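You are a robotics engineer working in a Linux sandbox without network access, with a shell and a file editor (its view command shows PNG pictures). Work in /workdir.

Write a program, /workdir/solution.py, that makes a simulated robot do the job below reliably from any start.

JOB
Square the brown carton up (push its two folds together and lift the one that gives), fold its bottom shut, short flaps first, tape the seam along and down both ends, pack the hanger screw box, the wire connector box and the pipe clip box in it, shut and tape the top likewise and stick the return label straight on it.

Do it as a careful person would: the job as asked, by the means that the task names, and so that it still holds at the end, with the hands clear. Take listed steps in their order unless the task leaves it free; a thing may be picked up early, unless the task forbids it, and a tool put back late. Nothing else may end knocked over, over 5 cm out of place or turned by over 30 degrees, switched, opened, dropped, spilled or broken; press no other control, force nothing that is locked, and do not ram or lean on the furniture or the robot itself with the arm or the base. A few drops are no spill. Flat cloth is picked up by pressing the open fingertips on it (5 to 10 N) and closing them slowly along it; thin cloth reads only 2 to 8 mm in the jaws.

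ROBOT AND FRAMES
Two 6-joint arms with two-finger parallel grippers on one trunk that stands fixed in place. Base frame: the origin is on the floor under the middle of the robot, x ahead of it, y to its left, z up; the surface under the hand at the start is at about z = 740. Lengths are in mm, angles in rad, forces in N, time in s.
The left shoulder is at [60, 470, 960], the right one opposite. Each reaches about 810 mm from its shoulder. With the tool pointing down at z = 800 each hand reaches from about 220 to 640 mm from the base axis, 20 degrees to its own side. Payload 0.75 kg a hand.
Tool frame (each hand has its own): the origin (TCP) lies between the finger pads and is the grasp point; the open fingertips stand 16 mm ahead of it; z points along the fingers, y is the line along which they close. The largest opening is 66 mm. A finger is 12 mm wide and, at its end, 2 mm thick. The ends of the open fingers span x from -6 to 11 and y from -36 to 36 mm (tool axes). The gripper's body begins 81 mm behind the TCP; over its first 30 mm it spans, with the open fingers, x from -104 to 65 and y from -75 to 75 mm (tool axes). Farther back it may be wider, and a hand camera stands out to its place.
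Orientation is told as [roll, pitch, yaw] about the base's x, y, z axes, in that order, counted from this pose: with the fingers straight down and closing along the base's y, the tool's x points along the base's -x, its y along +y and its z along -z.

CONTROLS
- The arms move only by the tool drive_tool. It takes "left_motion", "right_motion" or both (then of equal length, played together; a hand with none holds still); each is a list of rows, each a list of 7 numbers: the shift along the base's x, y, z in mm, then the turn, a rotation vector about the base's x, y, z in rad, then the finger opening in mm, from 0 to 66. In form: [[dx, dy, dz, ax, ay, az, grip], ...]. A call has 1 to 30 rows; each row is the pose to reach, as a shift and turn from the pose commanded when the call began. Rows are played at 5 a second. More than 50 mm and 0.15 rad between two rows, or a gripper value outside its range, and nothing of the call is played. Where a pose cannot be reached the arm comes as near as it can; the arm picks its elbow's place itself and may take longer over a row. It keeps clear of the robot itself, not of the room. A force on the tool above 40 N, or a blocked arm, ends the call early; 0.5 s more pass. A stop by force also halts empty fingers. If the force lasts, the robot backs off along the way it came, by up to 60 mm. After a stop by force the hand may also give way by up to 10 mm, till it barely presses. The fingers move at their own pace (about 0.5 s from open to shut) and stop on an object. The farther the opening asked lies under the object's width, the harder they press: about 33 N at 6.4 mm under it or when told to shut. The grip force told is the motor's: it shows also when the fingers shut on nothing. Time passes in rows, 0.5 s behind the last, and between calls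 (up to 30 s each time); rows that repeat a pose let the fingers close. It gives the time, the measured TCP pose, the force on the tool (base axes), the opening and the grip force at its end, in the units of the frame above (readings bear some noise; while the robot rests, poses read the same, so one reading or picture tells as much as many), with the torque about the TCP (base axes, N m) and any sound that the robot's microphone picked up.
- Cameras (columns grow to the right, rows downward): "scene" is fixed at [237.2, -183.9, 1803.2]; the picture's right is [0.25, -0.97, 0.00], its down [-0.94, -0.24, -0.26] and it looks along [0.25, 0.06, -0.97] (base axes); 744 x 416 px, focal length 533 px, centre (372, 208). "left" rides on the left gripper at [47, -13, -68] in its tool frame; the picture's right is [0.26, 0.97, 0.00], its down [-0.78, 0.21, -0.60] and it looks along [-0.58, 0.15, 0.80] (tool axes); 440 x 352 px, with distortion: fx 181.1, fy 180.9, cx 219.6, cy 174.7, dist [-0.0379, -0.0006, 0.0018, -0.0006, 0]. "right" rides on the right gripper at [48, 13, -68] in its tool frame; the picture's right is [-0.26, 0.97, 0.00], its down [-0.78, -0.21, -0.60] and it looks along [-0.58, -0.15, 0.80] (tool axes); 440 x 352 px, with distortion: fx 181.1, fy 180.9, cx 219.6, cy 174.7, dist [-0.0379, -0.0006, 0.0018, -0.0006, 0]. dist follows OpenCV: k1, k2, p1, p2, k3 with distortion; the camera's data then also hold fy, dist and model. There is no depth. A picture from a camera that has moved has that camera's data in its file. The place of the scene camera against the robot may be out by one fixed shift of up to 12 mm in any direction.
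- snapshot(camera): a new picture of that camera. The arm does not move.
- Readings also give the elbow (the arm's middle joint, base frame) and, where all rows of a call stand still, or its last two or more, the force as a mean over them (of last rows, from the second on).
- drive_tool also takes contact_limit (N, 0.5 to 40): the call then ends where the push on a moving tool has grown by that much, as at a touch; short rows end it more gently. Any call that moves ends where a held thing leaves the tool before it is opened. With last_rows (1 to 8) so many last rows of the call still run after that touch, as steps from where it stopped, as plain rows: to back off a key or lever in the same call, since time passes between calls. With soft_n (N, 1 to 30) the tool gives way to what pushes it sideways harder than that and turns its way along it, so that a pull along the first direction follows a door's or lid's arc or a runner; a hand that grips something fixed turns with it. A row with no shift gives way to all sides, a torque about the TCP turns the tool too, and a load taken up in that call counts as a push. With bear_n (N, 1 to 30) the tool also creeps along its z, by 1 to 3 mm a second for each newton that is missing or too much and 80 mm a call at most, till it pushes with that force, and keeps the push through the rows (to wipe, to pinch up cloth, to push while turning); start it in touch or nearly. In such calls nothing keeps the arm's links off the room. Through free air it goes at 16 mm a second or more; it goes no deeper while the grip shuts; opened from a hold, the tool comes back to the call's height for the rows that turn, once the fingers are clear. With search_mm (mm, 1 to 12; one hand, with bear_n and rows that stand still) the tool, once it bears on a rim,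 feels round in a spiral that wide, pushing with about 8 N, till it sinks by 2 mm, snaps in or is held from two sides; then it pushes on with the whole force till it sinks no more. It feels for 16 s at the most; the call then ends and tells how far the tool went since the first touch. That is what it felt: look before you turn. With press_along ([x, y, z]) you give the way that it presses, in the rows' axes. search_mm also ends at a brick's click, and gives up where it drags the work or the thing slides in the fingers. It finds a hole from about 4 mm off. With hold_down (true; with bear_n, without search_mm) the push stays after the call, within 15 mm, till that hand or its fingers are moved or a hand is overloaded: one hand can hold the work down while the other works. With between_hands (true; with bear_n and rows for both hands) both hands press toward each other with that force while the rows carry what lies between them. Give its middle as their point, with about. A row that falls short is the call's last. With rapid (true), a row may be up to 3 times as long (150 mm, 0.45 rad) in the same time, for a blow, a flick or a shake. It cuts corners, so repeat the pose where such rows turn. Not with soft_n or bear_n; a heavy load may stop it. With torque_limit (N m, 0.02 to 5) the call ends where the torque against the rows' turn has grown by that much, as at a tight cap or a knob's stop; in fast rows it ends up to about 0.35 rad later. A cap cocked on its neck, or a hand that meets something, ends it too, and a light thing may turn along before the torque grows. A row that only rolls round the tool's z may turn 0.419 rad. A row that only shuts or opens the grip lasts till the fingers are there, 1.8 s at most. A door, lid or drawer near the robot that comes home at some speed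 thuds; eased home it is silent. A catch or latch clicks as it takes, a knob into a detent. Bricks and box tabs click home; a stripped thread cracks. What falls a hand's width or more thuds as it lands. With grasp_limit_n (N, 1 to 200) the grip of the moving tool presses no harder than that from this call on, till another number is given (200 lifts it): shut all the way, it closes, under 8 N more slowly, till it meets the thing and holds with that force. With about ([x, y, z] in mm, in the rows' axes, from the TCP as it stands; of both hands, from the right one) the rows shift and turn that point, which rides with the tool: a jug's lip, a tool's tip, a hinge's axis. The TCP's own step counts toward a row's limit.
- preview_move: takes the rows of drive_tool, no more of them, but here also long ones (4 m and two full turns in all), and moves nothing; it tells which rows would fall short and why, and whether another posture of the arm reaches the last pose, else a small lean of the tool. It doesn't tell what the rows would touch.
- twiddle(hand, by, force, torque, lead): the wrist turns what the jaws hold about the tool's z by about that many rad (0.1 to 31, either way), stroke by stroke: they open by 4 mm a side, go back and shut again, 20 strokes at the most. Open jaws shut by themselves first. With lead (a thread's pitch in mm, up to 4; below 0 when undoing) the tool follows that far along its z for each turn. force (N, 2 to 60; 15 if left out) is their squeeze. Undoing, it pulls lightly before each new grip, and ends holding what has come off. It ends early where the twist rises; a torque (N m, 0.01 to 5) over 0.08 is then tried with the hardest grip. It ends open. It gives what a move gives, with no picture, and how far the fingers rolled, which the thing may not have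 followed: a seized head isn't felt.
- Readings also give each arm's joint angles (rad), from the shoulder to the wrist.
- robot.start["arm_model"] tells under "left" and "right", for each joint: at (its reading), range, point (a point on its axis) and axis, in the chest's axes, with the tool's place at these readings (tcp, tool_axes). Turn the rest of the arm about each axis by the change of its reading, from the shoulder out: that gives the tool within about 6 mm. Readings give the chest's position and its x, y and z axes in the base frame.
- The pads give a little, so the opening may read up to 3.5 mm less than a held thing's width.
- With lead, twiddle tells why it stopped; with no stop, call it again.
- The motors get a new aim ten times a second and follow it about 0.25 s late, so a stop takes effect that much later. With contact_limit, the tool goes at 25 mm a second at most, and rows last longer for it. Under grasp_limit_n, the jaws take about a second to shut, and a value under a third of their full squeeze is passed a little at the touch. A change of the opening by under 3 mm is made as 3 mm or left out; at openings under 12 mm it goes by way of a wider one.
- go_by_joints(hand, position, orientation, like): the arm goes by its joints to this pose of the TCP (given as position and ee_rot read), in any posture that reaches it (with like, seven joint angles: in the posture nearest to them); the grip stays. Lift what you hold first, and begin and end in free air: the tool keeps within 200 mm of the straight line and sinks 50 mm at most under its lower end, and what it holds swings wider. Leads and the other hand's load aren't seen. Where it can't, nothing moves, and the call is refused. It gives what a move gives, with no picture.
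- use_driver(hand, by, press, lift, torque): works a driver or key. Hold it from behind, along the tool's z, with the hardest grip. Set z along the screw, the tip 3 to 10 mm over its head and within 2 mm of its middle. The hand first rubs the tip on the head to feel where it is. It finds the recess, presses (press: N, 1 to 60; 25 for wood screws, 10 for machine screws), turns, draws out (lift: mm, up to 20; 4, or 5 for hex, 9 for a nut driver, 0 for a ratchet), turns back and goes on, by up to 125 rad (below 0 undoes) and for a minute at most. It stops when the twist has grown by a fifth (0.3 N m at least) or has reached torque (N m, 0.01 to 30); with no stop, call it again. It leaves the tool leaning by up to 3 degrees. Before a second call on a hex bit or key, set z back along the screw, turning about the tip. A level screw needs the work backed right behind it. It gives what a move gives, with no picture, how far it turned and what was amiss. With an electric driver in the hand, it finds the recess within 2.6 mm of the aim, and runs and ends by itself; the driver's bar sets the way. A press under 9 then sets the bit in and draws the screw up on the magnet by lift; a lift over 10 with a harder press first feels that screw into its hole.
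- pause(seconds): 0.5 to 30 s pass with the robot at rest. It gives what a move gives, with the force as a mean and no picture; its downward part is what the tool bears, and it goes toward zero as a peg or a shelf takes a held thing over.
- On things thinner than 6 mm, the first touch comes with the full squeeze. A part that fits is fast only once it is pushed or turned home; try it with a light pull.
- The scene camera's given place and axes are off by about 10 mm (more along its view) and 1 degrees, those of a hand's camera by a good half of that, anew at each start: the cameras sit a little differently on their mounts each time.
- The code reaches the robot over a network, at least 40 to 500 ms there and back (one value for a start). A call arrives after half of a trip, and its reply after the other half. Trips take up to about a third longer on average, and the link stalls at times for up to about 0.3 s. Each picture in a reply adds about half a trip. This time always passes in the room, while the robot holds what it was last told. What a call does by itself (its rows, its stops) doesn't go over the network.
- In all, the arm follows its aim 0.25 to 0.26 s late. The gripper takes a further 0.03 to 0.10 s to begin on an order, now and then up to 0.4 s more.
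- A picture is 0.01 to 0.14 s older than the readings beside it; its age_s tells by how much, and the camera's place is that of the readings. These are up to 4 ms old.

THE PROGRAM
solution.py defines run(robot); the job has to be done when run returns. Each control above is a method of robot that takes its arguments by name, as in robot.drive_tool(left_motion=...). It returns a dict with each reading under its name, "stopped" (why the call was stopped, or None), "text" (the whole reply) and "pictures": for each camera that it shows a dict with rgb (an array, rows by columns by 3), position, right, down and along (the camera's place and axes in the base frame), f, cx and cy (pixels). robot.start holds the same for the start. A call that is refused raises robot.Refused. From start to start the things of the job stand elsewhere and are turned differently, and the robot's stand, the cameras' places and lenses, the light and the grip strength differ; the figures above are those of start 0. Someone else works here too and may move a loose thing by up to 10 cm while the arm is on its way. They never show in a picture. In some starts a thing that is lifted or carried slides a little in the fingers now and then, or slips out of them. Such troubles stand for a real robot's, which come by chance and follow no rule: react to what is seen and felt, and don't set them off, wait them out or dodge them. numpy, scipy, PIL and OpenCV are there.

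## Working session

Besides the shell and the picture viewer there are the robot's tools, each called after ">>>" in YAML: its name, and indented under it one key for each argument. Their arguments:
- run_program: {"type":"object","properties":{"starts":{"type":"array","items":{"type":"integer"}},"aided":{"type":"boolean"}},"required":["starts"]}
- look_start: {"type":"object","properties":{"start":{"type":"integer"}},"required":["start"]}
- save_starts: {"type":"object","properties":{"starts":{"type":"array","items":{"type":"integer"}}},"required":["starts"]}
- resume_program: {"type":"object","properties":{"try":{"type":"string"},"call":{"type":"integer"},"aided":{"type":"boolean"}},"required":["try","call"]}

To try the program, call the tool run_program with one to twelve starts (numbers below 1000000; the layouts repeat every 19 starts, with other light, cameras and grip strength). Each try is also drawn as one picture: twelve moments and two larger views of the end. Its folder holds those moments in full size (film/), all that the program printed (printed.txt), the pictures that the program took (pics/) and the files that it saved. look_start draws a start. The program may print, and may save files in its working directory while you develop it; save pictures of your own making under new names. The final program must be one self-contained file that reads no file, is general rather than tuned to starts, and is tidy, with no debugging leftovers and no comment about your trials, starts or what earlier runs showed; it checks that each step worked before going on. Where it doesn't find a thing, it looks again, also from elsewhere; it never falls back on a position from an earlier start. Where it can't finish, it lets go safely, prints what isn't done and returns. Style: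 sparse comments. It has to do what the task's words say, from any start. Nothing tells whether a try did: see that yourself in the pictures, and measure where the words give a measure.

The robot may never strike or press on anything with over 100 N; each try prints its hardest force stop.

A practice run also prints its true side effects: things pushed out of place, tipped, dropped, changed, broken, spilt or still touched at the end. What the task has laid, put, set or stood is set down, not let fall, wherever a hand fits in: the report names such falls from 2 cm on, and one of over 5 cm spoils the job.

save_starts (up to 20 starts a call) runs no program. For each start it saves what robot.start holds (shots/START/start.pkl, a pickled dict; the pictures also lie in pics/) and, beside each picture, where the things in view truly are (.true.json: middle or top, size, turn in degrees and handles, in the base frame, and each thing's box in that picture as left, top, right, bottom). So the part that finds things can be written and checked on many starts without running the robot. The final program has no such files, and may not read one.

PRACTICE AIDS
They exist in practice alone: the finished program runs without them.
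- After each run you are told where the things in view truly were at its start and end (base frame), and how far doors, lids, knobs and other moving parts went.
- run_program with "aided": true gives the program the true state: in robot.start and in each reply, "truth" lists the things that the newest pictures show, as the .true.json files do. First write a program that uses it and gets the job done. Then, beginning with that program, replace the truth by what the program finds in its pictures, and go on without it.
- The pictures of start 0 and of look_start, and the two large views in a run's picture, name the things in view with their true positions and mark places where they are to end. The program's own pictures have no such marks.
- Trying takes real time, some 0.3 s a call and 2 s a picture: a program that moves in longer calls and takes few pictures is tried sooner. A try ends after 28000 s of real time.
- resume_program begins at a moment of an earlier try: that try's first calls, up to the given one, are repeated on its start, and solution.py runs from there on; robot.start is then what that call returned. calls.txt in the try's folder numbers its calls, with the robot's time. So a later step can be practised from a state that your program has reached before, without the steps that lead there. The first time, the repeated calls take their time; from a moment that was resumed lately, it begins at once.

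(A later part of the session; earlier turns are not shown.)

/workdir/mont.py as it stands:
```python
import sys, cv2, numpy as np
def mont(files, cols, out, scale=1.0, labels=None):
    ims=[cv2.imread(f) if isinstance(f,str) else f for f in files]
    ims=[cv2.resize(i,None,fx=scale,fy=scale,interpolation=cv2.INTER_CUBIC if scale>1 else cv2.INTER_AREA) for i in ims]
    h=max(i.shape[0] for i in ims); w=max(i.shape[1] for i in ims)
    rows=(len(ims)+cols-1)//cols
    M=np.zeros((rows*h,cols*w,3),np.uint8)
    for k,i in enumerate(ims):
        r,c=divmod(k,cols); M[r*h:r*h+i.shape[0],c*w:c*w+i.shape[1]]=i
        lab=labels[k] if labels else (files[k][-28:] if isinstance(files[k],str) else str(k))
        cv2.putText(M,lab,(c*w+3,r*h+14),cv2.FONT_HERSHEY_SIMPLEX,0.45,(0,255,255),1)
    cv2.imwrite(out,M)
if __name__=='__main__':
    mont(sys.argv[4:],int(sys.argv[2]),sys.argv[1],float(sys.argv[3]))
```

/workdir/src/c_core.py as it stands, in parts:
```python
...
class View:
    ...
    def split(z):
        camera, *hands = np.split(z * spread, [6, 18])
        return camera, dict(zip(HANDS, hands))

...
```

```bash
cd /workdir; sed -n '/def seal/,/def take_label/p' src/d_steps.py | head -400
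```

```text
    def seal(self):
        """Shut the upper flaps and tape them, or do what is missing of that."""
        if self.carton.c[2] == ON_BOTTOM and self.flaps['front'] < 40:
            self.flaps['right'] = min(self.flaps['right'], 55)
        self.line_up(*(() if self.flaps_taped else FLAPS[2:] if min(self.flaps[h] for h in HANDS) > 82 else HANDS))
        bare = HANDS
        if min(self.flaps.values()) < 76 and not self.flaps_taped:
            self.shut()
        else:
            bare = self.bare_halves()
            if 'right' in bare:
                self.hold_carton('left')
        if bare:
            self.mark('tape')
            self.tape(bare)
            self.mark('check')
            self.tapings += 1
            if self.bare_halves():
                if self.tapings < 4:
                    raise Failed('some of the seam is bare')
                print('Some of the seam may still be bare.')
        self.tapings, self.flaps_taped = 0, False

    # ---- packing

    def spread_flap(self):
        """Bend the far flap outward, so that it lets the hand in."""
        k = self.line_up('back')
        if self.flaps['back'] < -12:
            return
        self.jaws['left'] = 0
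        self.pinch_flap('front')

        def at(a):
            return tip_at(flap_point(k, 'back', 54, a, 55, -5), aim(k.az + 180 + np.interp(a, (-60, 0), (22, 5)), 35))

        p, R = at(25)
        self.travel({'left': [(p + 80 * Z + 60 * k.e, R), (p + 60 * Z, R)]})
        self.land('left', p, R)
        self.track({'left': [at(a) for a in (5, -12, -28, -42, -52, -60)]}, step=7)
        self.wait(1)
        self.go({'left': [at(-35), (at(-35)[0] + 110 * Z + 60 * k.e, at(-35)[1])]}, step=20)
        self.sync('right')
        self.grip('right', 66)
        self.shift('right', 80 * Z, step=20)
        self.home()
        self.flaps['back'] = -18
        self.see_standing('back')
        if self.flaps['back'] > -8:
            raise Failed('the far flap sprang back')

    def pack_box(self, name):
        plan = PACKING[name]
        self.places['top'] = self.line_up()
        height = self.pick_box('left', name, 10)
        if not height and Thing(self.carton.c, self.carton.az, (LENGTH, WIDTH, WALL)).distance(self.boxes[name].c) == 0:
            print(f'The {name} has slipped into the carton.')
            del self.boxes[name]
            return self.home('left')
        if not height:
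            self.park(name)
            height = self.pick_box('left', name, 10)
        if not height:
            raise Failed(f'the {name} is awkward to take')
        self.lift('left', ON_BOTTOM + 230 - self.cmd['left'][0][2])
        self.check_load()
        k = self.see_standing(hidden=True)
        R = aim(k.az + 180, plan['tilt'])
        floor = TABLE + 2 * CARD + plan['on'] + height

        def at(e, f, z):
            return within_reach('left', level(k.at(e - plan['ahead'], f), z), R)

        e, top = plan['e'] + plan['slide'], ON_BOTTOM + 200
        self.travel({'left': [at(e / 2 + 110, 18, top + 30), at(e / 2, 18, top)]})
        stations = [(e / 2, 18, top - 100), (e / 2, 11, floor + 65), (e, 4, floor + 50), (e, 4, floor + 12)]
        for station in stations + [(plan['e'], 4, floor + 10)] * (plan['slide'] > 0):
            self.shift('left', at(*station)[0] - self.pose('left')[0], step=20)
            self.check_load()
            log('   at', k.local(self.pose('left')[0]), k.local(at(*station)[0]))
        self.shift('left', (floor - 3 - self.pose('left')[0][2]) * Z, step=7)
        self.check_load()
        log('   set down', self.pose('left')[0][2] - floor)
        if self.pose('left')[0][2] > floor + 30:
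            raise Failed(f'the {name} does not go down')
        self.grip('left', 66)
        del self.load['left']
        self.go({'left': [at(e / 2, 10, floor + 75), at(e / 2, 18, top)]}, step=22)
        del self.boxes[name]
        self.home('left')

    # ---- taping

    def hover_over_gun(self):
        """Bring the open fingers over the handle, which the hand's camera finds from close by."""
        for _ in range(3):
            gun = self.gun
            self.jaws['right'] = 56
            self.travel({'right': (gun.at(-100, 17, 160), aim(gun.az, 0))})
            self.gun = find_gun(self.view('right')) or self.see_gun()
            if norm(self.gun.c - gun.c) < 25 and abs(self.gun.az - gun.az) < 15:
                return self.gun
        raise Failed('the tape gun keeps moving')

    def grip_gun(self, along):
        self.land('right', self.gun.at(along, 17, 42), aim(self.gun.az, 0))
        self.grip('right', 0)
        if not self.holds('right'):
            raise Failed('the fingers missed the tape gun')

    def take_gun(self):
        """Lift the gun by its handle and let it swing down under the fingertips."""
        left = self.gun
        gun = self.hover_over_gun()
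        if not self.gun_place or (norm(gun.c - left.c) > 30 and not self.gun_lost):
            self.gun_place = gun
        self.grip_gun(-100)
        self.load['right'], self.gun_lost = 'tape gun', True
        p, R = gun.at(-100, 17, 42), aim(gun.az, 0)
        self.go({'right': [within_reach('right', p + a * gun.e + b * Z, R, 555) for a, b in ((20, 100), (70, 200), (50, 320))]}, step=20)
        self.check_load()
        self.travel({'right': within_reach('right', level(p + 30 * gun.e, TABLE + 360), aim(gun.az, LEAN['right'] + 3), 555)})
        self.let_hang('right', LEVER['right'] - ROLLER_AT[0])

    def let_hang(self, hand, along, *cameras):
        """Ease the grip, so that the gun hangs about plumb, and see how it does."""
        self.check_load()
        self.grip(hand, 0, 10, 8)
        self.grip(hand, 0, 200, 5)
        self.check_load()
        down = self.pose(hand)[1].T @ -Z
        self.held = vec(np.degrees(np.arctan2(down[0], down[2])), along, 0, 10 * SIDE[hand])
        self.see_held_gun(hand, hand, 'scene', *cameras)

    def gun_pose(self, hand, place, slope):
        """Tool pose for a place (along, across, up) of the roller; along and the handle point to the hand's side."""
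        k = self.carton
        lean = np.degrees(np.arctan2(self.nose[0], self.nose[2] - TIP))
        if hand == 'left' and slope > 25:
            lean = min(lean, 18)
        for less in range(0, 40, 2):
            R = turn(k.f, SIDE[hand] * (slope - 90)) @ aim(k.az - 90, lean - less)
            pose = within_reach(hand, k.at(SIDE[hand] * place[0], *place[1:]) - R @ self.nose, R)
            roll, bend = joints(hand, *pose)[3:5] * (-SIDE[hand], 1)
            cramped = slope < 12 and norm((pose[0] - WRIST * R[:, 2] - SHOULDER[hand])[:2]) < 185 and less < 16
            if -1 < roll < 2.7 and (bend > .55 or bend * np.sin(roll) > .2) and not cramped:
                break
        return pose

    def roller(self, hand, pose=None):
        p, R = pose or self.pose(hand)
        return self.carton.local(p + R @ self.nose) * (SIDE[hand], 1, 1)

    def lay_strip(self, hand):
        """From the middle of the seam to the hand's own end and down that wall."""
        k, off = self.carton, np.zeros(3)

        def roll(*stations, step=8):
            self.sounds.clear()
            self.go({hand: [self.gun_pose(hand, off + (along, 0, up), slope) for along, up, slope in stations]}, step=step)
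            self.gst((stations[-1], self.sounds), hand)
            self.check_load()
            return ' '.join(self.sounds)

        def hover(along, up, slope):
            for _ in range(3):
                self.see_held_gun(hand, 'scene')
                miss = (along, 0, up) - self.roller(hand)
                if abs(miss[1]) < 5 and norm(miss) < 10:
                    break
                off[:] = self.roller(hand, self.cmd[hand]) - self.roller(hand)
                roll((along, up, slope), step=14)
            log('off', off, self.nose)

        roll((120, 160, 45), (-12, 150, 18), step=28)
        hover(-12, 100, 18)
        up = next((up for up in range(60, -25, -10) if 'rip' in roll((-12, up, 18))), None)
        if up is None:
            raise Failed('the tape does not take')
        up, deepest = up - 23 - 4 * self.tapings, up - 42
        roll((-12, up, 18))
        for again in True, False:
            heard = ''
            for along, slope in (20, 18), (52, 18), (84, 16), (114, 14):
                up = max(deepest, up - 4 * (along == 84) - 6 * ('rip' not in heard and along > 20))
                heard = roll((along, up, slope), step=10)
                off[1] -= .5 * self.roller(hand)[1]
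                if again and 'snap' in heard and along > 20:
                    # The strip broke off where the roller bore too lightly.
                    up = max(deepest, up - 6)
                    roll((along, up + 55, 18), (0, up + 55, 18), (0, up, 18), step=12)
                    break
            else:
                break
        self.flaps_taped = True
        roll((152, up, 9), step=5)
        self.press(HANDS[hand == 'left'], 24, tries=1, hold_down=True)
        inward, seat = -SIDE[hand] * k.e, self.held[1]
        for force in vec(4, 5.5, 7) + (k.c[2] == ON_BOTTOM) + self.tapings:
            # Off the edge the gun sags and swings in the fingers, and against the wall it swerves away from the robot.
            for along in 156, 146:
                self.see_held_gun(hand, 'scene')
                self.gst(((-1,), []), hand)
                off[:] = self.roller(hand, self.cmd[hand]) - self.roller(hand) - (0, 7, 0)
                roll((along, 32, 4))
            self.sounds.clear()
            self.press(hand, force, inward, tries=1)
            self.gst(((0,), self.sounds), hand)
            for height in 42, 24, 8:
                _, across, up = self.roller(hand)
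                self.shift(hand, (height - up) * Z - .6 * across * k.f, step=6, bear_n=force, press_along=list(inward))
                self.gst(((height,), self.sounds), hand)
            if 'rip' in ' '.join(self.sounds).split('snap')[0] and self.roller(hand)[2] < 24:
                break
        self.held[1] = seat
        along, off[1], up = self.roller(hand, self.cmd[hand]) - off * (1, 0, 1)
        roll((along - 6, up + 10, 30), (along - 12, up + 25, 60), step=14)
        roll((190, 70, 65), (245, 140, 70), step=20)

    def pass_gun(self, giver, taker):
        """Hand the hanging gun over above the carton."""
        tips = {h: vec(270, -110, self.carton.c[2] + 105 + LEVER[h]) for h in HANDS}
        R = {'left': aim(-90, 80), 'right': aim(90, LEAN['right'] + 3)}
        back = R[taker][:, 2] * -1
        self.jaws[taker] = 66
        self.travel({giver: tip_at(tips[giver] + 30 * Z, R[giver]),
                     taker: tip_at(tips[taker] + 60 * back + SIDE[taker] * 130 * Y, R[taker])})
        self.settle({giver: tip_at(tips[giver], R[giver])}, 5)
        self.let_hang(giver, self.held[1], *{'right'} - {giver})
        if giver == 'right':
            self.handle_seat = self.see_handle()
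        deeper, checked = 0, taker == 'left'
        for _ in range(4):
            origin, axes = hanging_gun(giver, self.pose(giver), *self.held)
            goal = origin + (ROLLER_AT[0] - LEVER[taker]) * axes[:, 0] - (13 * back if taker == 'left' else 3 * back - (11 + deeper) * Y)
            self.shift(taker, goal + 50 * back - self.tip(taker), step=20)
            self.settle({taker: tip_at(goal + 45 * back, R[taker])}, 2.5)
            self.shift(taker, goal - self.tip(taker), step=10)
            self.settle({taker: tip_at(goal, R[taker])}, 3)
            self.grip(taker, 0)
            self.gpose(taker)
            if 18 < self.opening(taker) < 27:
                short = 0 if checked else self.see_handle() - self.handle_seat
                log('   short', short)
                if short < 6:
                    break
                deeper, checked = min(short, 12), True
            else:
                deeper = 0
            self.grip(taker, 66)
            self.shift(taker, 60 * back, step=20)
            self.see_held_gun(giver, 'right', 'scene')
        else:
            raise Failed('the tape gun could not be handed over')
        self.grip(giver, 66)
        self.load, self.held[1] = {taker: 'tape gun'}, LEVER[taker] - ROLLER_AT[0]
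        self.shift(giver, -50 * R[giver][:, 2] + SIDE[giver] * 90 * Y, step=20)
        self.gpose(taker)
        self.check_load()

    def hold_carton(self, hand):
        k = self.carton
        self.jaws[hand] = 66
        p, R = tip_at(k.at(SIDE[hand] * 85, 0, 56), aim(k.az + 90 + 90 * SIDE[hand], 45))
        self.travel({hand: (p + 80 * Z + SIDE[hand] * 30 * k.e, R)})
        self.land(hand, p + 14 * Z, R)
        self.press(hand, 12, hold_down=True)

    def let_go(self, hand):
        self.sync(hand)
        self.shift(hand, 90 * Z + SIDE[hand] * 90 * self.carton.e)
        self.home(hand)

    def put_gun_back(self):
        """Set the gun's head down, lower its handle toward the robot and push it straight."""
        if 'left' in self.load:
            self.pass_gun('left', 'right')
            self.home('left')
        self.mark('back')
        gun = self.gun = self.gun_place
        self.let_hang('right', self.held[1])
        radius = ROLLER_AT[0] + self.held[1] + 4
        head = gun.at(145, 17, 29)

        def at(slope, lean):
            return within_reach('right', *tip_at(head + radius * (sin(slope) * Z - cos(slope) * gun.e), aim(gun.az, lean)))

        p, R = at(66, 55)
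        self.travel({'right': [(level(p, self.cmd['right'][0][2]), aim(gun.az, 28)), (p + 90 * Z, R)]})
        self.go({'right': (p + 15 * Z, R)}, step=10)
        self.grip('right', 0, 15, 4)
        self.go({'right': [at(52, 35), at(38, 15), at(24, 0), at(10, 0)]}, step=14)
        self.shift('right', at(0, 0)[0] - 3 * Z - self.pose('right')[0], step=6)
        self.grip('right', 56)
        self.load = {}
        self.shift('right', 120 * Z)
        self.slide_gun(gun)
        self.gun_lost = False

    def slide_gun(self, place):
        for again in True, True, False:
            gun = self.hover_over_gun()
            log('   gun off by', gun.c - place.c, gun.az - place.az)
            if not again or (norm(gun.c - place.c) < 22 and abs(gun.az - place.az) < 12):
                break
            self.grip_gun(-55)
            self.go({'right': (place.at(-55, 17, 55), aim(place.az, 0))}, step=10, swing=.06)
            self.settle({'right': (place.at(-55, 17, 44), aim(place.az, 0))}, 4)
            self.grip('right', 56)
            self.shift('right', 120 * Z)

    def tape(self, bare):
        """Each hand tapes its half of the seam while the other holds the carton; the left one does so already."""
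        self.take_gun()
        self.gpose('right')
        if 'right' in bare:
            self.see_standing(hidden=True)
            self.go({'right': self.gun_pose('right', (330, 0, 60), 75)})
            self.mark('strip1')
            self.lay_strip('right')
            self.mark('pass1')
            self.let_go('left')
        if 'left' in bare:
            self.pass_gun('right', 'left')
            self.travel({'left': tip_at(vec(320, 220, self.carton.c[2] + 105 + LEVER['left']), aim(0, LEAN['left'])), 'right': HOME['right']})
            self.let_hang('left', self.held[1])
            self.gpose('left')
            self.mark('strip2')
            self.see_standing(hidden=True)
            self.hold_carton('right')
            self.lay_strip('left')
            self.mark('pass2')
            self.let_go('right')
        else:
            self.home('left')
        self.put_gun_back()
        self.home()

    # ---- the label

    def take_label(self, hand, skew, roll):
```

```bash
cd /workdir; sed -n '/def fit_hanging/,/^def [a-eg-z]/p' src/c_core.py; sed -n '/def find_gun/,/^def /p' src/c_core.py; sed -n '/def see_gun/,/def see_box/p' src/c_eyes.py; sed -n '/def see_held_gun/,/^    def [a-r]/p' src/c_eyes.py | head -60
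```

```text
def fit_hanging(views, hand, pose, guess):
    middle = hanging_gun(hand, pose, *guess)
    views = [paint_view(view.facing(middle[0] + 100 * middle[1][:, 0], 480, 1.8)) for view in views]

    def score(x):
        frame = hanging_gun(hand, pose, *x)
        return sum(view.score(gun_faces(view, *frame)) for view in views) - 12 * np.sum(((x - guess) / (8, 5, 5, 4)) ** 2)

    x = max((maximise(score, guess + (d, 0, 0, 0), (5, 5, 5, 3), 10, 24) for d in (-14, 0, 14)), key=lambda fit: fit[0])[1]
    share = max(view.share(gun_faces(view, *hanging_gun(hand, pose, *x))) for view in views)
    log('   held share', '%.2f' % share, x)
    return x if share > .1 else None


def handle_distance(view, pose):
def find_gun(view):
    share, x = search(view, lambda view, *x: gun_faces(view, *lying_gun(*x)), vec(420, -620, TABLE + 50), 900, range(-60, 61, 6),
                      lambda p: p[..., 1] < -300)
    return Thing(Thing((x[0], x[1], TABLE), x[2]).at(93, -17), x[2], GUN) if share > .4 else None


def taped(scene, close, k, side):
    def see_gun(self):
        self.jaws['right'] = 66
        for y in -640, -500, -780:
            self.travel({'right': (vec(340, y, 1040), aim(0, 12))})
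            gun = find_gun(self.view('right'))
            if gun:
                self.gun = gun
                return gun
        raise Failed('the tape gun is not to be seen')

    def see_held_gun(self, hand, *cameras):
        held = fit_hanging([self.view(camera) for camera in cameras], hand, self.pose(hand), self.held)
        if held is not None:
            self.held = held
        origin, axes = hanging_gun(hand, (0 * Z, np.eye(3)), *self.held)
        self.nose = origin + axes @ ROLLER_AT

    def see_handle(self):
        return handle_distance(self.view('right'), self.pose('right'))

    def see_lying(self, wide=True):
        scene, k = self.view('scene'), self.carton
        fit, x = fit_lying(scene, self.empty, vec(*k.c[:2], k.az, self.wall_angle), wide)
        if fit < LEAST_FIT * (1 if wide else .3):
            raise Failed('the carton is not where it lay')
        self.carton, self.wall_angle = Thing((x[0], x[1], TABLE + CARD), x[2]), max(x[3], 0)
        if wide:
            self.remember(scene, lying_faces(scene, *x))
        return self.carton

    def see_standing(self, *free, hidden=False):
        scene, k = self.view('scene'), self.carton
        fit, x = fit_standing(scene, self.empty, k.c[2], vec(*k.c[:2], k.az, 0, *self.flaps.values()), free)
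        log('fit', round(fit)) if fit < 1.5 * LEAST_FIT else 0
        if fit < LEAST_FIT * (.3 if hidden else 1):
            raise Failed('the carton is not where it stood')
        self.carton = Thing((x[0], x[1], k.c[2]), x[2])
        self.flaps.update({flap: angle for flap, angle in zip(FLAPS, x[4:]) if flap in free})
        self.remember(scene, standing_faces(scene, k.c[2], *x))
        return self.carton

    def glance(self, hidden=True):
        """Look at the standing carton; where the arms hide it, it is taken to stand as it did."""
        try:
            return self.see_standing(hidden=hidden)
        except Failed:
            return self.carton

    def views_of(self, spot, hand):
        """Pictures of a spot over the carton: the scene camera's if it lies well within that, then one from a hand."""
        scene = self.view('scene')
        if np.all(abs(scene.project(spot) - scene.centre) < scene.centre - 50 * scene.focal / norm(spot - scene.eye)):
            yield scene
        R = aim(self.carton.az + 90 + 90 * SIDE[hand], 30)
        self.jaws[hand] = 66
        self.travel({hand: (spot - 160 * R[:, 2], R)})
        yield self.view(hand)

    def see_held_label(self, hand, az):
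        tip = self.tip(hand)
        fits = (fit_held_label(view, tip, az) for view in self.views_of(tip + 42 * heading(az) - 25 * Z, HANDS[hand == 'left']))
        return next((fit for fit in fits if fit is not None), None)

    def see_stuck_label(self):
        k = self.see_standing()
        views = self.views_of(k.at(0, LABEL_PLACE, TOP_FACE), HANDS[int(k.c[1] < 80)])
        label = next(filter(None, (find_stuck_label(view, k) for view in views)), None)
        self.home()
        return label

    def bare_halves(self):
        """The hands whose half of the seam, or whose end, lacks tape."""
        k, scene = self.see_standing(), self.view('scene')
        self.jaws.update(left=66, right=66)
        self.travel({h: (k.at(SIDE[h] * 215, 0, 105), aim(k.az + 90 + 90 * SIDE[h], 38)) for h in HANDS})
        bare = [h for h in HANDS if not taped(scene, self.view(h), k, SIDE[h])]
        self.home()
        return bare
    def see_held_gun(self, hand, *cameras):
        held = fit_hanging([self.view(camera) for camera in cameras], hand, self.pose(hand), self.held)
        if held is not None:
            self.held = held
        origin, axes = hanging_gun(hand, (0 * Z, np.eye(3)), *self.held)
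        self.nose = origin + axes @ ROLLER_AT

    def see_handle(self):
        return handle_distance(self.view('right'), self.pose('right'))

    def see_lying(self, wide=True):
        scene, k = self.view('scene'), self.carton
        fit, x = fit_lying(scene, self.empty, vec(*k.c[:2], k.az, self.wall_angle), wide)
        if fit < LEAST_FIT * (1 if wide else .3):
            raise Failed('the carton is not where it lay')
        self.carton, self.wall_angle = Thing((x[0], x[1], TABLE + CARD), x[2]), max(x[3], 0)
        if wide:
            self.remember(scene, lying_faces(scene, *x))
        return self.carton

    def see_standing(self, *free, hidden=False):
        scene, k = self.view('scene'), self.carton
        fit, x = fit_standing(scene, self.empty, k.c[2], vec(*k.c[:2], k.az, 0, *self.flaps.values()), free)
        log('fit', round(fit)) if fit < 1.5 * LEAST_FIT else 0
        if fit < LEAST_FIT * (.3 if hidden else 1):
            raise Failed('the carton is not where it stood')
        self.carton = Thing((x[0], x[1], k.c[2]), x[2])
        self.flaps.update({flap: angle for flap, angle in zip(FLAPS, x[4:]) if flap in free})
        self.remember(scene, standing_faces(scene, k.c[2], *x))
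        return self.carton

    def glance(self, hidden=True):
```

```bash
cd /workdir; grep -v '^#' runs/142_start116/log.txt | sed -n '/== back @call 574/,$p' | cut -c1-220 | head -60; ls runs/142_start116/p | tail -60 | tr '\n' ' '
```

```text
== back @call 574 pics 139 clock 893 real 1266 cpu 70
   held share 0.52 [ 6.1 10.   0.6 -4.7]
   share 0.00 [ -30. -314.   42.]
   share 0.00 [ -30. -368.   60.]
   share 0.00 [ -30. -368.   60.]
   share 0.15 [ 846.2 -636.    70.1]
Trouble: the tape gun is not to be seen.

  standing (372,-6,875) 92 moved (1,2) err ? l93 r92 f90 b90 []
excess 17.1 (370,-60,875) 90
  standing (371,-6,875) 92 moved (-1,-0) err ? l93 r92 f90 b90 []
   tape 1 [53 54 55 55 55 56 57 58 58 58 59 59] [13 11 10 10]
   tape -1 [63 63 64 63 63 63 62 62 62 61 62 64] [20 20 20 21]
== 3 turn it over @call 604 pics 150 clock 941 real 1317 cpu 74
  standing (373,-6,875) 92 moved (1,0) err ? l93 r92 f90 b90 [88.1]
base {'left': (300, False), 'right': (60, False)}
span 248.2 [array([121.8,  12.5,  -4.8]), array([-126.4,   10.5,   -5.9])]
  standing (373,-1,793) 96 moved (-2,-1) err (1,-6,-1) l0/-0 r0/1 f0/1 b0 [88.1]
  standing (372,-2,793) 96 moved (-1,-1) err ? l0 r0 f0 b0 []
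== 4 open its top @call 624 pics 153 clock 985 real 1377 cpu 77
  standing (372,-2,793) 96 moved (-0,-0) err ? l0 r0 f0 b*-1 []
excess 7.3 (375,0,793) 95
  standing (382,-3,793) 96 moved (10,-1) err ? l0 r0 f0 b*-18 []
== 5 pack the wire connector box @call 646 pics 155 clock 1024 real 1426 cpu 79
  standing (382,-1,793) 96 moved (0,2) err ? l0 r0 f0 b-18 []
excess 14.7 (375,0,793) 95
   share 0.67 [476.3 329.4  -0.1]
  standing (382,-1,793) 96 moved (-0,-0) err (1,-7,-1) l0/-0 r0 f0/-1 b-18/-18 [88.1]
   at [  6.   20.6 103.8] [  7.  18. 100.]
   at [ 7.7 11.9 55.5] [ 7.  11.  54.5]
   at [-5.5  0.6 33.7] [-8.   4.  39.5]
   at [-8.2  3.   0.9] [-8.   4.   1.5]
   at [-33.2   5.8  -1.5] [-33.    4.   -0.5]
   set down -1.1
== 6 pack the pipe clip box @call 668 pics 158 clock 1060 real 1464 cpu 81
  standing (383,-2,793) 97 moved (1,-0) err ? l0 r0 f0 b-18 []
excess 21.9 (375,0,793) 95
   share 0.52 [376.5 387.    0. ]
  standing (382,-1,793) 97 moved (-1,1) err (2,-7,-0) l0/-0 r0 f0/-1 b-18/-18 [88.1]
   at [ 19.9  19.7 104.2] [ 21.  18. 100.]
   at [23.9 13.5 51.2] [21. 11. 51.]
   at [43.6  1.2 20. ] [42.  4. 36.]
   at [39.9  3.9 13.8] [42.  4. -2.]
   at [12.1  3.5 -7.8] [ 8.  4. -4.]
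   set down -2.2
== 7 pack the hanger screw box @call 690 pics 161 clock 1094 real 1501 cpu 84
  standing (384,-2,793) 97 moved (1,-2) err ? l0 r0 f0 b-18 []
excess 25.2 (375,0,793) 95
   share 0.66 [570.  402.   -0.3]
  standing (383,-0,793) 96 moved (-0,2) err (4,-9,-1) l0/-0 r0 f0 b-18/-18 [88.1]
   at [ -8.8  19.5 104. ] [ -9.5  18.  100. ]
   at [-8.9 10.  88.2] [-9.5 11.  95.2]
   at [-30.4   2.2  80.4] [-32.    4.   80.2]
   at [-34.3   5.2  48.2] [-32.    4.   42.2]
   set down -2.1
== 8 shut and tape its top @call 711 pics 164 clock 1127 real 1535 cpu 86
  standing (383,-1,793) 96 moved (-0,-0) err ? l*1 r*-3 f0 b-18 []
excess 20.8 (375,0,793) 95
  standing (383,3,793) 96 moved (0,4) err (4,-8,-0) l*80/78 r95/98 f0/-1 b-18/-18 [88.1]
Trouble: a short flap stands up.
0822_scene.pkl 0822_scene.png 0851_scene.pkl 0851_scene.png 0853_right.pkl 0853_right.png 0855_right.pkl 0855_right.png 0857_right.pkl 0857_right.png 0859_right.pkl 0859_right.png 0864_scene.pkl 0864_scene.png 0888_scene.pkl 0888_scene.png 0890_right.pkl 0890_right.png 0892_right.pkl 0892_right.png 0894_right.pkl 0894_right.png 0896_right.pkl 0896_right.png 0901_scene.pkl 0901_scene.png 0925_scene.pkl 0925_scene.png 0927_right.pkl 0927_right.png 0929_right.pkl 0929_right.png 0931_right.pkl 0931_right.png 0933_right.pkl 0933_right.png 0938_scene.pkl 0938_scene.png 0962_scene.pkl 0962_scene.png 0964_right.pkl 0964_right.png 0966_right.pkl 0966_right.png 0968_right.pkl 0968_right.png 0970_right.pkl 0970_right.png 0975_scene.pkl 0975_scene.png 0999_scene.pkl 0999_scene.png 1001_right.pkl 1001_right.png 1003_right.pkl 1003_right.png 1005_right.pkl 1005_right.png 1007_right.pkl 1007_right.png 
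```

```bash
cd /workdir; ls runs/142_start116/p | grep png | awk -F_ '$1>=570 && $1<=603' | tr '\n' ' '; echo; sed -n '/== back @call 574/,/Trouble/p' runs/142_start116/log.txt | cut -c1-230; ls runs/142_start116; grep -n -i "gun" runs/142_start116/log.txt | head; cat runs/142_start116/*.txt | grep -i "tape gun" | head -5 | cut -c1-300
```

```text
0572_right.png 0577_right.png 0578_scene.png 0587_right.png 0589_right.png 0591_right.png 0593_right.png 0598_scene.png 0599_scene.png 0600_scene.png 0602_left.png 0603_right.png 
== back @call 574 pics 139 clock 893 real 1266 cpu 70
#575 R(271,-125,1214) lag(-4,-2,12) F(4,5,2) g22
#576 R(271,-125,1214) lag(-4,-2,12) F(5,7,5) g22
   held share 0.52 [ 6.1 10.   0.6 -4.7]
#579 R(549,-630,1065) lag(12,-5,30) F(13,-9,-3) g22
#580 R(545,-627,1007) lag(3,-3,7) F(2,-1,1) g22
#581 R(545,-628,1007) lag(2,0,9) F(1,-2,0) g22
#582 R(451,-665,901) lag(-20,-1,-81) F(-0,0,1) g2 !!stopped in row 13 (right hand): the held thing left the tool; the comm
#583 R(426,-673,789) lag(-2,-5,-7) F(1,-1,4) g0
#584 R(425,-673,787) lag(-1,-1,-5) F(1,-0,3) g56
#585 R(422,-672,893) lag(2,0,9) F(1,1,-6) g56
#586 R(422,-675,903) lag(1,1,-4) F(-9,4,0) g56
   share 0.00 [ -30. -314.   42.]
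#588 R(345,-641,1040) lag(-5,1,2) F(8,-4,2) g66
   share 0.00 [ -30. -368.   60.]
#590 R(345,-501,1044) lag(-9,5,-5) F(8,-2,4) g66
   share 0.00 [ -30. -368.   60.]
#592 R(339,-778,1041) lag(7,-9,0) F(-5,7,-3) g66
   share 0.15 [ 846.2 -636.    70.1]
Trouble: the tape gun is not to be seen.
calls.txt
film
film.png
log.txt
p
pics
printed.txt
solution.py
st_0_0.0_336_364.pkl
st_1011_1616.0_288_263.pkl
st_116_214.8_284_270.pkl
st_240_432.8_291_262.pkl
st_265_467.4_291_262.pkl
st_401_697.9_367_260.pkl
st_415_719.6_368_404.pkl
st_476_770.5_378_393.pkl
st_501_808.4_321_270.pkl
st_551_859.1_346_388.pkl
st_574_893.4_289_264.pkl
st_604_941.0_279_269.pkl
st_624_984.9_291_263.pkl
st_646_1023.7_282_258.pkl
st_668_1059.5_282_259.pkl
st_690_1093.7_282_259.pkl
st_711_1126.8_283_259.pkl
st_808_1281.7_291_439.pkl
st_851_1354.6_369_259.pkl
st_888_1415.0_370_258.pkl
st_925_1476.0_366_259.pkl
st_962_1537.0_368_259.pkl
st_999_1598.2_370_258.pkl
times.txt
40:  edges (230,444) carton (445,-220,744) 84 label (585,38,815) -36 gun (511,-623,740) 21 ['(296,-25)', '(457,178)', '(400,34)']
442:   gun right true lean 29 off (1,7,3) held (30,16,-2,-2) g22
521:   gun left true lean 83 off (-43,3,8) held (12,14,0,-9) g22
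525:   gun left true lean 82 off (-43,2,7) held (12,-31,0,-9) g22
530:   gun left true lean 18 off (-43,-10,3) held (19,-37,-0,-5) g22
597:   gun right true lean 8 off (-5,2,3) held (105,-22,2,-4) g22
601:   gun right true lean 9 off (-4,2,3) held (105,11,2,-4) g22
622:Trouble: the tape gun is not to be seen.
926:Trouble: the tape gun is not to be seen.
968:Trouble: the tape gun is not to be seen.
Trouble: the tape gun is not to be seen.
Trouble: the tape gun is not to be seen.
Trouble: the tape gun is not to be seen.
Trouble: the tape gun is not to be seen.
Trouble: the tape gun is not to be seen.
```

```bash
cd /workdir; P=runs/142_start116/p; python3 mont.py v/a.png 3 1.0 $P/0577_right.png $P/0578_scene.png $P/0587_right.png $P/0589_right.png $P/0591_right.png $P/0593_right.png $P/0598_scene.png; sed -n 590,612p runs/142_start116/log.txt | cut -c1-200
```

```text
#559 L(273,-93,1181) lag(-5,14,31) F(4,-8,-5) g22
   held share 0.25 [105.3 -22.    1.9  -4.4]
#563 R(271,-146,1258) lag(-3,-0,6) F(-6,-8,-10) g66
#564 R(274,-141,1257) lag(-3,-2,6) F(6,5,10) g66
#565 R(272,-141,1254) lag(-4,-4,9) F(8,10,13) g66
#566 R(271,-124,1217) lag(-4,-2,10) F(8,9,10) g66
#567 R(272,-124,1217) lag(-5,-2,9) F(9,9,10) g22
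   gun right true lean 8 off (-5,2,3) held (105,-22,2,-4) g22
   short 1.5
#570 L(271,-92,1188) lag(-4,13,23) F(3,-5,-2) g66
#571 L(270,49,1211) lag(-3,12,7) F(6,-7,2) g66
   gun right true lean 9 off (-4,2,3) held (105,11,2,-4) g22
#573 L(293,461,1086) lag(-2,19,13) F(7,-1,4) g66
== back @call 574 pics 139 clock 893 real 1266 cpu 70
#575 R(271,-125,1214) lag(-4,-2,12) F(4,5,2) g22
#576 R(271,-125,1214) lag(-4,-2,12) F(5,7,5) g22
   held share 0.52 [ 6.1 10.   0.6 -4.7]
#579 R(549,-630,1065) lag(12,-5,30) F(13,-9,-3) g22
#580 R(545,-627,1007) lag(3,-3,7) F(2,-1,1) g22
#581 R(545,-628,1007) lag(2,0,9) F(1,-2,0) g22
#582 R(451,-665,901) lag(-20,-1,-81) F(-0,0,1) g2 !!stopped in row 13 (right hand): the held thing left the tool; the comm
#583 R(426,-673,789) lag(-2,-5,-7) F(1,-1,4) g0
#584 R(425,-673,787) lag(-1,-1,-5) F(1,-0,3) g56
```

View /workdir/v/a.png

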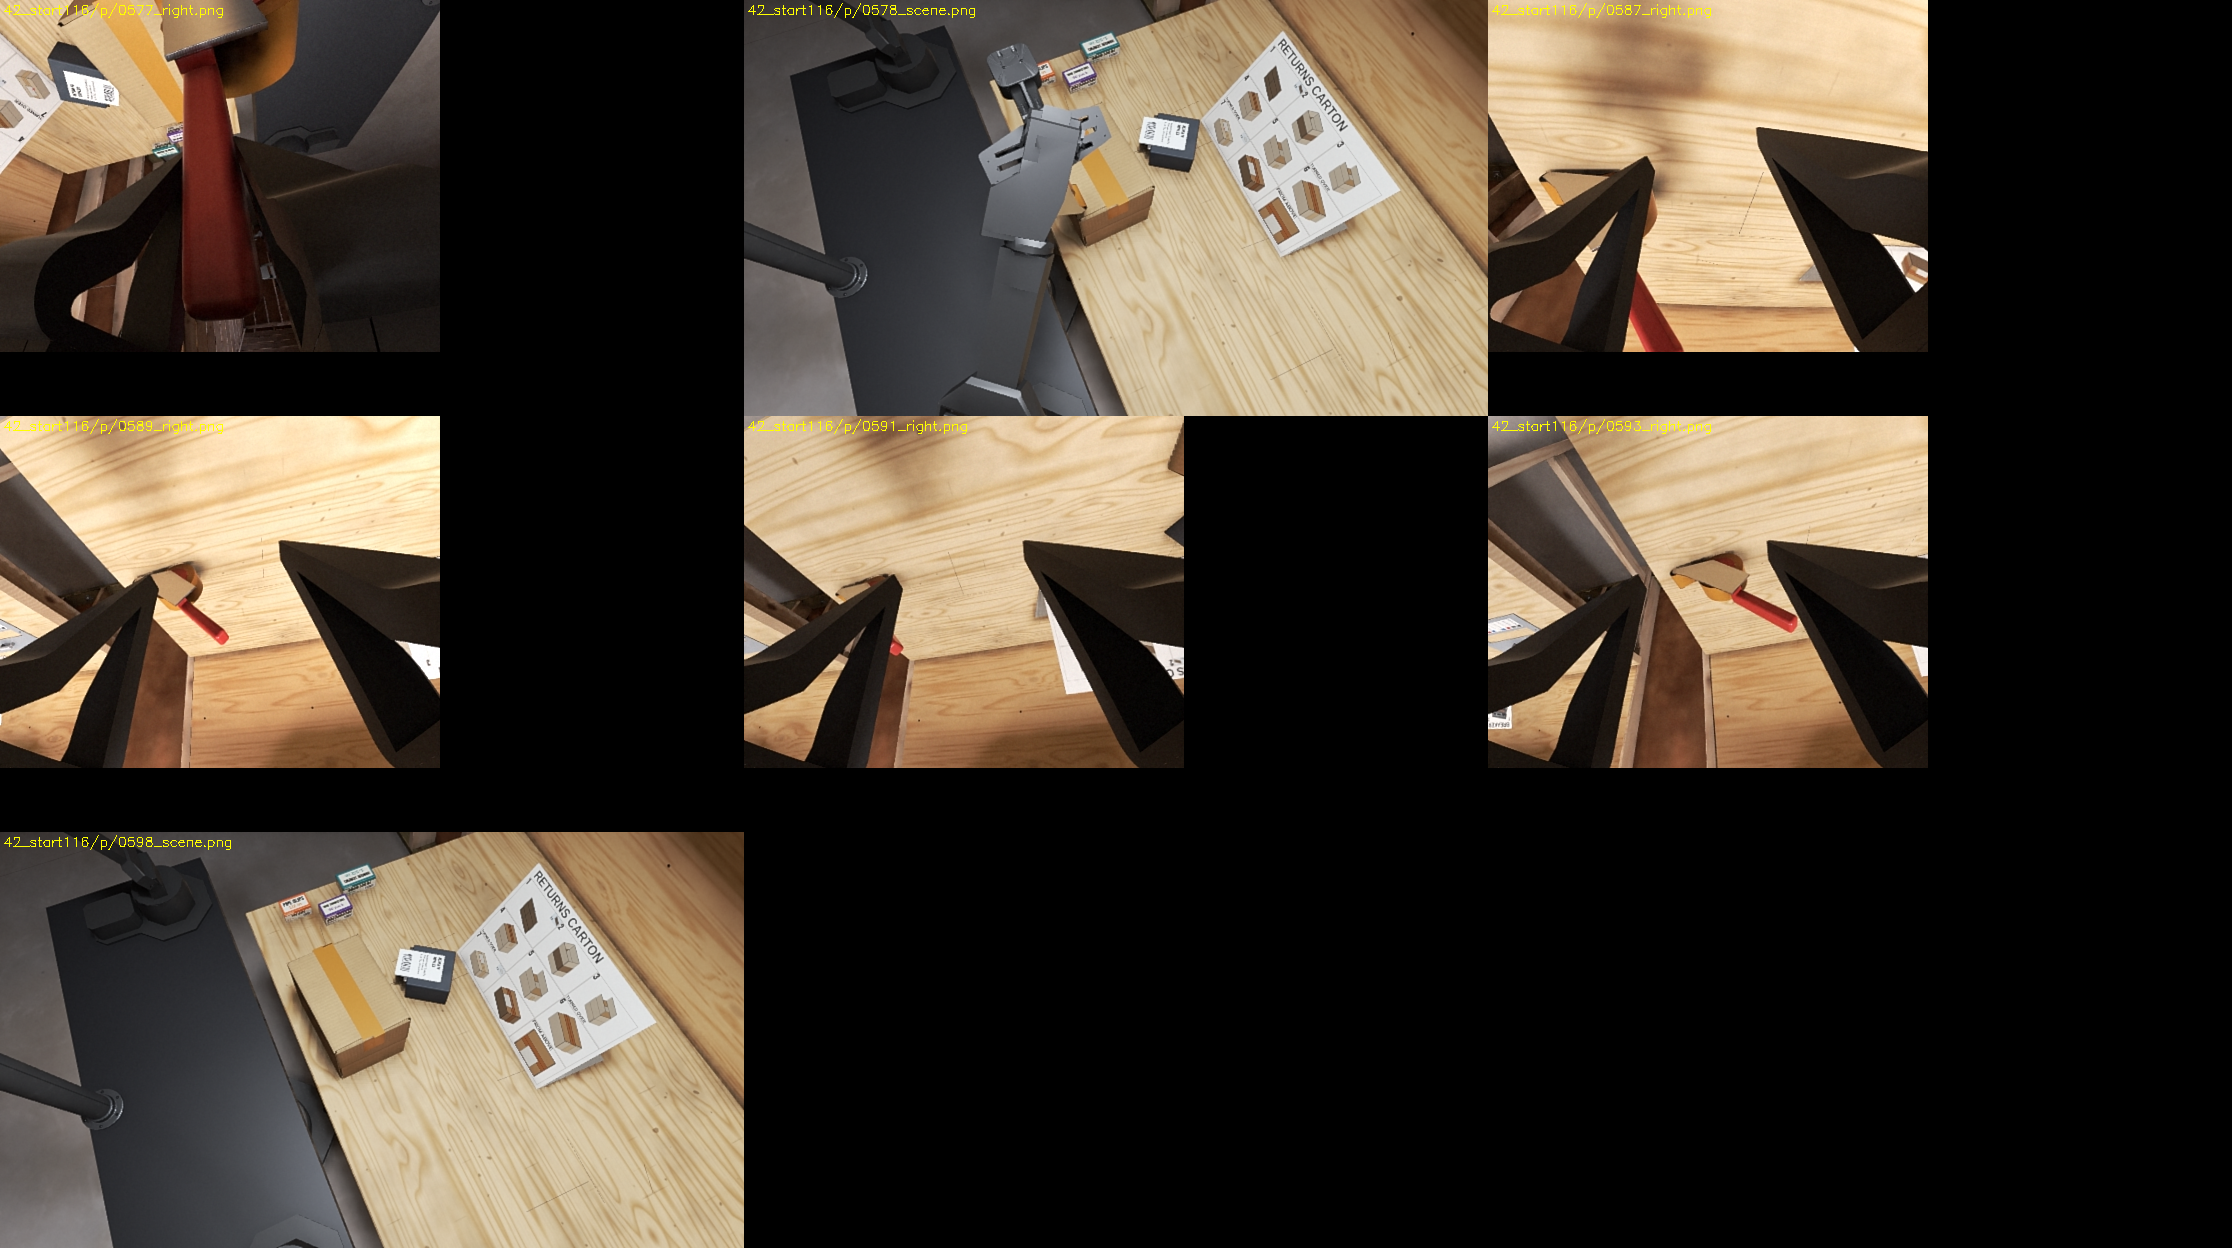

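```bash
cd /workdir; cat > /tmp/pb.py <<'E'
import glob,re
rows=[]
for f in sorted(glob.glob('runs/1[2-4]*_start*/log.txt')):
    L=open(f).read().split('\n')
    for i,l in enumerate(L):
        if l.startswith('== back'):
            seg=L[i+1:i+22]
            h=next((s for s in seg if 'held share' in s),'')
            left=any('held thing left' in s for s in seg[:12])
            off=next((s for s in L[i+1:i+40] if 'gun off by' in s),'')
            m=re.findall(r'-?\d+\.?\d*',h)
            rows.append((float(m[1]) if len(m)>1 else 999,f.split('/')[1],h.strip()[11:],left,off.strip()[10:60]))
rows.sort()
print(len(rows))
for r in rows[:30]+rows[-12:]: print(r)
print('LEFT'); 
for r in rows:
    if r[3]: print(r)
import numpy as np
print(np.percentile([r[0] for r in rows],[5,25,50,75,95]))
E
python3 /tmp/pb.py; sed -n '/^def hanging_gun/,/^def fit_hanging/p' src/c_core.py; sed -n '/^def lying_gun/,/^def /p' src/c_core.py; grep -n "ROLLER_AT\|^GUN" src/b_world.py src/c_core.py; sed -n '/    def grip/,/    def [a-f]/p' src/a_base.py | head -30
```

```text
180
(-25.3, '124_start45', '0.60 [-25.3   3.6   9.3  -8.5]', False, ' [4.7 8.  0. ] 0.7')
(-21.4, '124_start45', '0.58 [-21.4   2.5   9.3  -8.3]', False, ' [5.8 8.4 0. ] 1.4')
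(-21.1, '134_start82', '0.74 [-21.1   9.8   1.    1.1]', False, '')
(-18.9, '134_start82', '0.59 [-18.9   8.1   1.3  -2. ]', False, '')
(-18.1, '134_start82', '0.44 [-18.1  12.2  -3.    0.2]', False, '')
(-18.0, '134_start82', '0.43 [-18.   10.5  -2.3  -1.7]', False, '')
(-18.0, '134_start82', '0.44 [-18.    9.2  -0.8  -2.5]', False, '')
(-17.8, '134_start82', '0.42 [-17.8  12.6  -3.4  -0.3]', False, '')
(-17.8, '134_start82', '0.43 [-17.8  13.4  -3.3   0.3]', False, '')
(-17.5, '124_start45', '0.58 [-17.5   6.    9.4  -7.9]', False, ' [8. 4. 0.] -0.6')
(-17.4, '134_start82', '0.45 [-17.4  11.3  -1.7  -1.2]', False, '')
(-17.1, '124_start45', '0.58 [-17.1   5.9   9.2  -8.4]', False, ' [5.  8.1 0. ] 1.1')
(-14.7, '124_start45', '0.56 [-14.7   5.   10.   -9.3]', False, ' [8.  5.7 0. ] 0.4')
(1.3, '124_start46', '0.66 [ 1.3  3.6  7.8 -1.7]', False, ' [8.2 6.1 0. ] 1.2')
(2.1, '134_start82', '0.30 [ 2.1 12.4  4.3 -3.2]', False, '')
(2.2, '124_start46', '0.65 [ 2.2  6.2  7.4 -0.2]', False, ' [8.1 4.4 0. ] 0.6')
(3.3, '124_start46', '0.63 [ 3.3  5.3  7.2 -2.5]', False, ' [8.9 5.8 0. ] 1.0')
(3.6, '124_start46', '0.66 [ 3.6  6.1  7.9 -3.1]', False, ' [10.2  7.1  0. ] 1.6')
(3.9, '124_start46', '0.65 [ 3.9  6.5  7.6 -2.5]', False, ' [8.5 5.  0. ] 0.7')
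(6.1, '142_start116', '0.52 [ 6.1 10.   0.6 -4.7]', True, '')
(7.3, '134_start82', '0.52 [ 7.3 20.1  0.4 -0.5]', False, '')
(7.7, '134_start76', '0.49 [ 7.7  3.3  0.8 -4.9]', False, ' [-6.7 -2.3  0. ] 2.1')
(14.2, '134_start83', '0.53 [ 14.2  16.6   4.3 -14. ]', False, ' [-3.3 -3.7  0. ] -1.3')
(15.1, '134_start82', '0.64 [15.1 12.5 -1.4  5. ]', False, '')
(15.4, '124_start44', '0.43 [15.4  3.2 -0.8 -5.1]', False, ' [3.  0.7 0. ] 2.1')
(15.7, '124_start43', '0.60 [15.7 13.6 -0.2 -1. ]', False, ' [-16.7   0.5   0. ] 1.8')
(15.8, '142_start1002', '0.72 [ 15.8   7.3  -0.7 -14.5]', False, ' [10.4  0.5  0. ] 1.7')
(15.9, '124_start38', '0.51 [15.9  9.   4.2 -4.5]', False, ' [-11.6  -4.1   0. ] 1.4')
(16.4, '139_start111', '0.62 [ 16.4  10.3  -1.2 -11. ]', False, ' [2.9 1.6 0. ] 1.3')
(17.2, '142_start113', '0.57 [17.2 12.7  6.8 -9.8]', False, ' [-1.   0.4  0. ] 1.8')
(35.5, '134_start80', '0.68 [ 35.5  14.    0.6 -11.2]', False, ' [-2.3 -3.8  0. ] 0.2')
(35.6, '127_start51', '0.60 [35.6 12.   0.4 -7.6]', False, ' [8.9 1.3 0. ] 0.6')
(35.8, '127_start40', '0.56 [35.8 12.9 -0.2  2.5]', False, ' [-21.8  -9.    0. ] 0.4')
(35.8, '127_start51', '0.62 [35.8 15.2  0.5 -6.2]', False, ' [4.8 0.9 0. ] 0.5')
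(36.0, '127_start51', '0.60 [ 36.   13.2   1.7 -10.5]', False, ' [9.3 0.8 0. ] 1.0')
(36.3, '135_start91', '0.73 [ 36.3  11.7   0.1 -11. ]', False, ' [-3.6 -1.5  0. ] 2.1')
(36.5, '139_start100', '0.64 [36.5  0.7 -1.4 -8.4]', False, ' [0.2 1.3 0. ] 1.3')
(37.1, '127_start55', '0.67 [37.1 10.8  0.6 -2.8]', False, ' [ 0.3 -1.6  0. ] 0.2')
(39.1, '127_start50', '0.72 [39.1 14.5 -0.3 -3.9]', False, ' [ 5.1 -0.9  0. ] -1.0')
(39.9, '135_start91', '0.50 [39.9  2.9  3.5 -8.8]', False, ' [ 5.7 16.8  0. ] 2.7')
(39.9, '135_start91', '0.58 [39.9 12.4 -0.  -1.5]', False, ' [-2.8 12.5  0. ] 2.7')
(42.7, '135_start91', '0.56 [42.7 10.6  0.2 -1.1]', False, ' [-1.5 12.8  0. ] 2.7')
LEFT
(6.1, '142_start116', '0.52 [ 6.1 10.   0.6 -4.7]', True, '')
(20.4, '139_start104', '0.71 [20.4  6.6 -0.6 -2.1]', True, ' [ 23.7 -48.8   0. ] 39.1')
(23.3, '135_start97', '0.33 [ 23.3   9.   -1.2 -22.6]', True, ' [-28.7 -49.1   0. ] 22.2')
(28.5, '135_start98', '0.60 [ 28.5   7.5   0.4 -15.6]', True, '')
(30.2, '134_start77', '0.52 [30.2  3.6  2.3  6.2]', True, '')
(30.3, '134_start86', '0.54 [30.3  7.8  0.  -1.1]', True, '')
(31.9, '134_start85', '0.66 [31.9 11.  -0.2 -3.1]', True, '')
[-17.515  21.575  26.4    31.     35.8  ]
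def hanging_gun(hand, pose, lean, along, across, aside):
    """The gun's frame in a hand: it swings between the fingertips by lean, and its handle's middle lies off them."""
    p, R = pose
    u, v = sin(lean) * R[:, 0] + cos(lean) * R[:, 2], -SIDE[hand] * R[:, 1]
    axes = np.stack([u, v, np.cross(u, v)], 1)
    return p + TIP * R[:, 2] + axes @ vec(along, across, aside), axes


def fit_hanging(views, hand, pose, guess):
def lying_gun(x, y, az):
    return vec(x, y, TABLE + 29), turn(Z, az)


# ---------------------------------------------------------------- calibration

def ground(z=TABLE, grain=2.):
src/c_core.py:263:ROLLER_AT = vec(230, -31, 0)
    def grip(self, hand, width, force=200, rows=3):
        self.jaws[hand] = width
        self.go({hand: self.cmd[hand]}, rest=rows, grasp_limit_n=force)

    def press(self, hand, force, along=-Z, tries=5, **options):
        """Creep until the tool bears on something with that force."""
        for _ in range(tries):
            before = self.pose(hand)[0]
            self.go({hand: self.cmd[hand]}, rest=9, bear_n=force, press_along=list(map(float, along)), **options)
            if (self.pose(hand)[0] - before) @ along < 2:
                return True
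        return False

    def track(self, ways, lead=None, most=.18, **options):
        """Follow poses one call each, leading with the waist by as much as it lags."""
        lead = lead or dict.fromkeys(ways, 0.)
        for poses in zip(*ways.values()):
            goals = dict(zip(ways, poses))
            swung = {h: within_reach(h, SHOULDER[h] + rotation(Z * lead[h]) @ (p - SHOULDER[h]),
                                     rotation(Z * lead[h]) @ R, 602) for h, (p, R) in goals.items()}
            if not self.go(swung, **options):
                break
            for h, (p, R) in goals.items():
                arm = level(p - SHOULDER[h], 0)
                lead[h] = np.clip(lead[h] + .9 * (p - self.pose(h)[0]) @ np.cross(Z, arm) / (arm @ arm), -most, most)
        return lead
```

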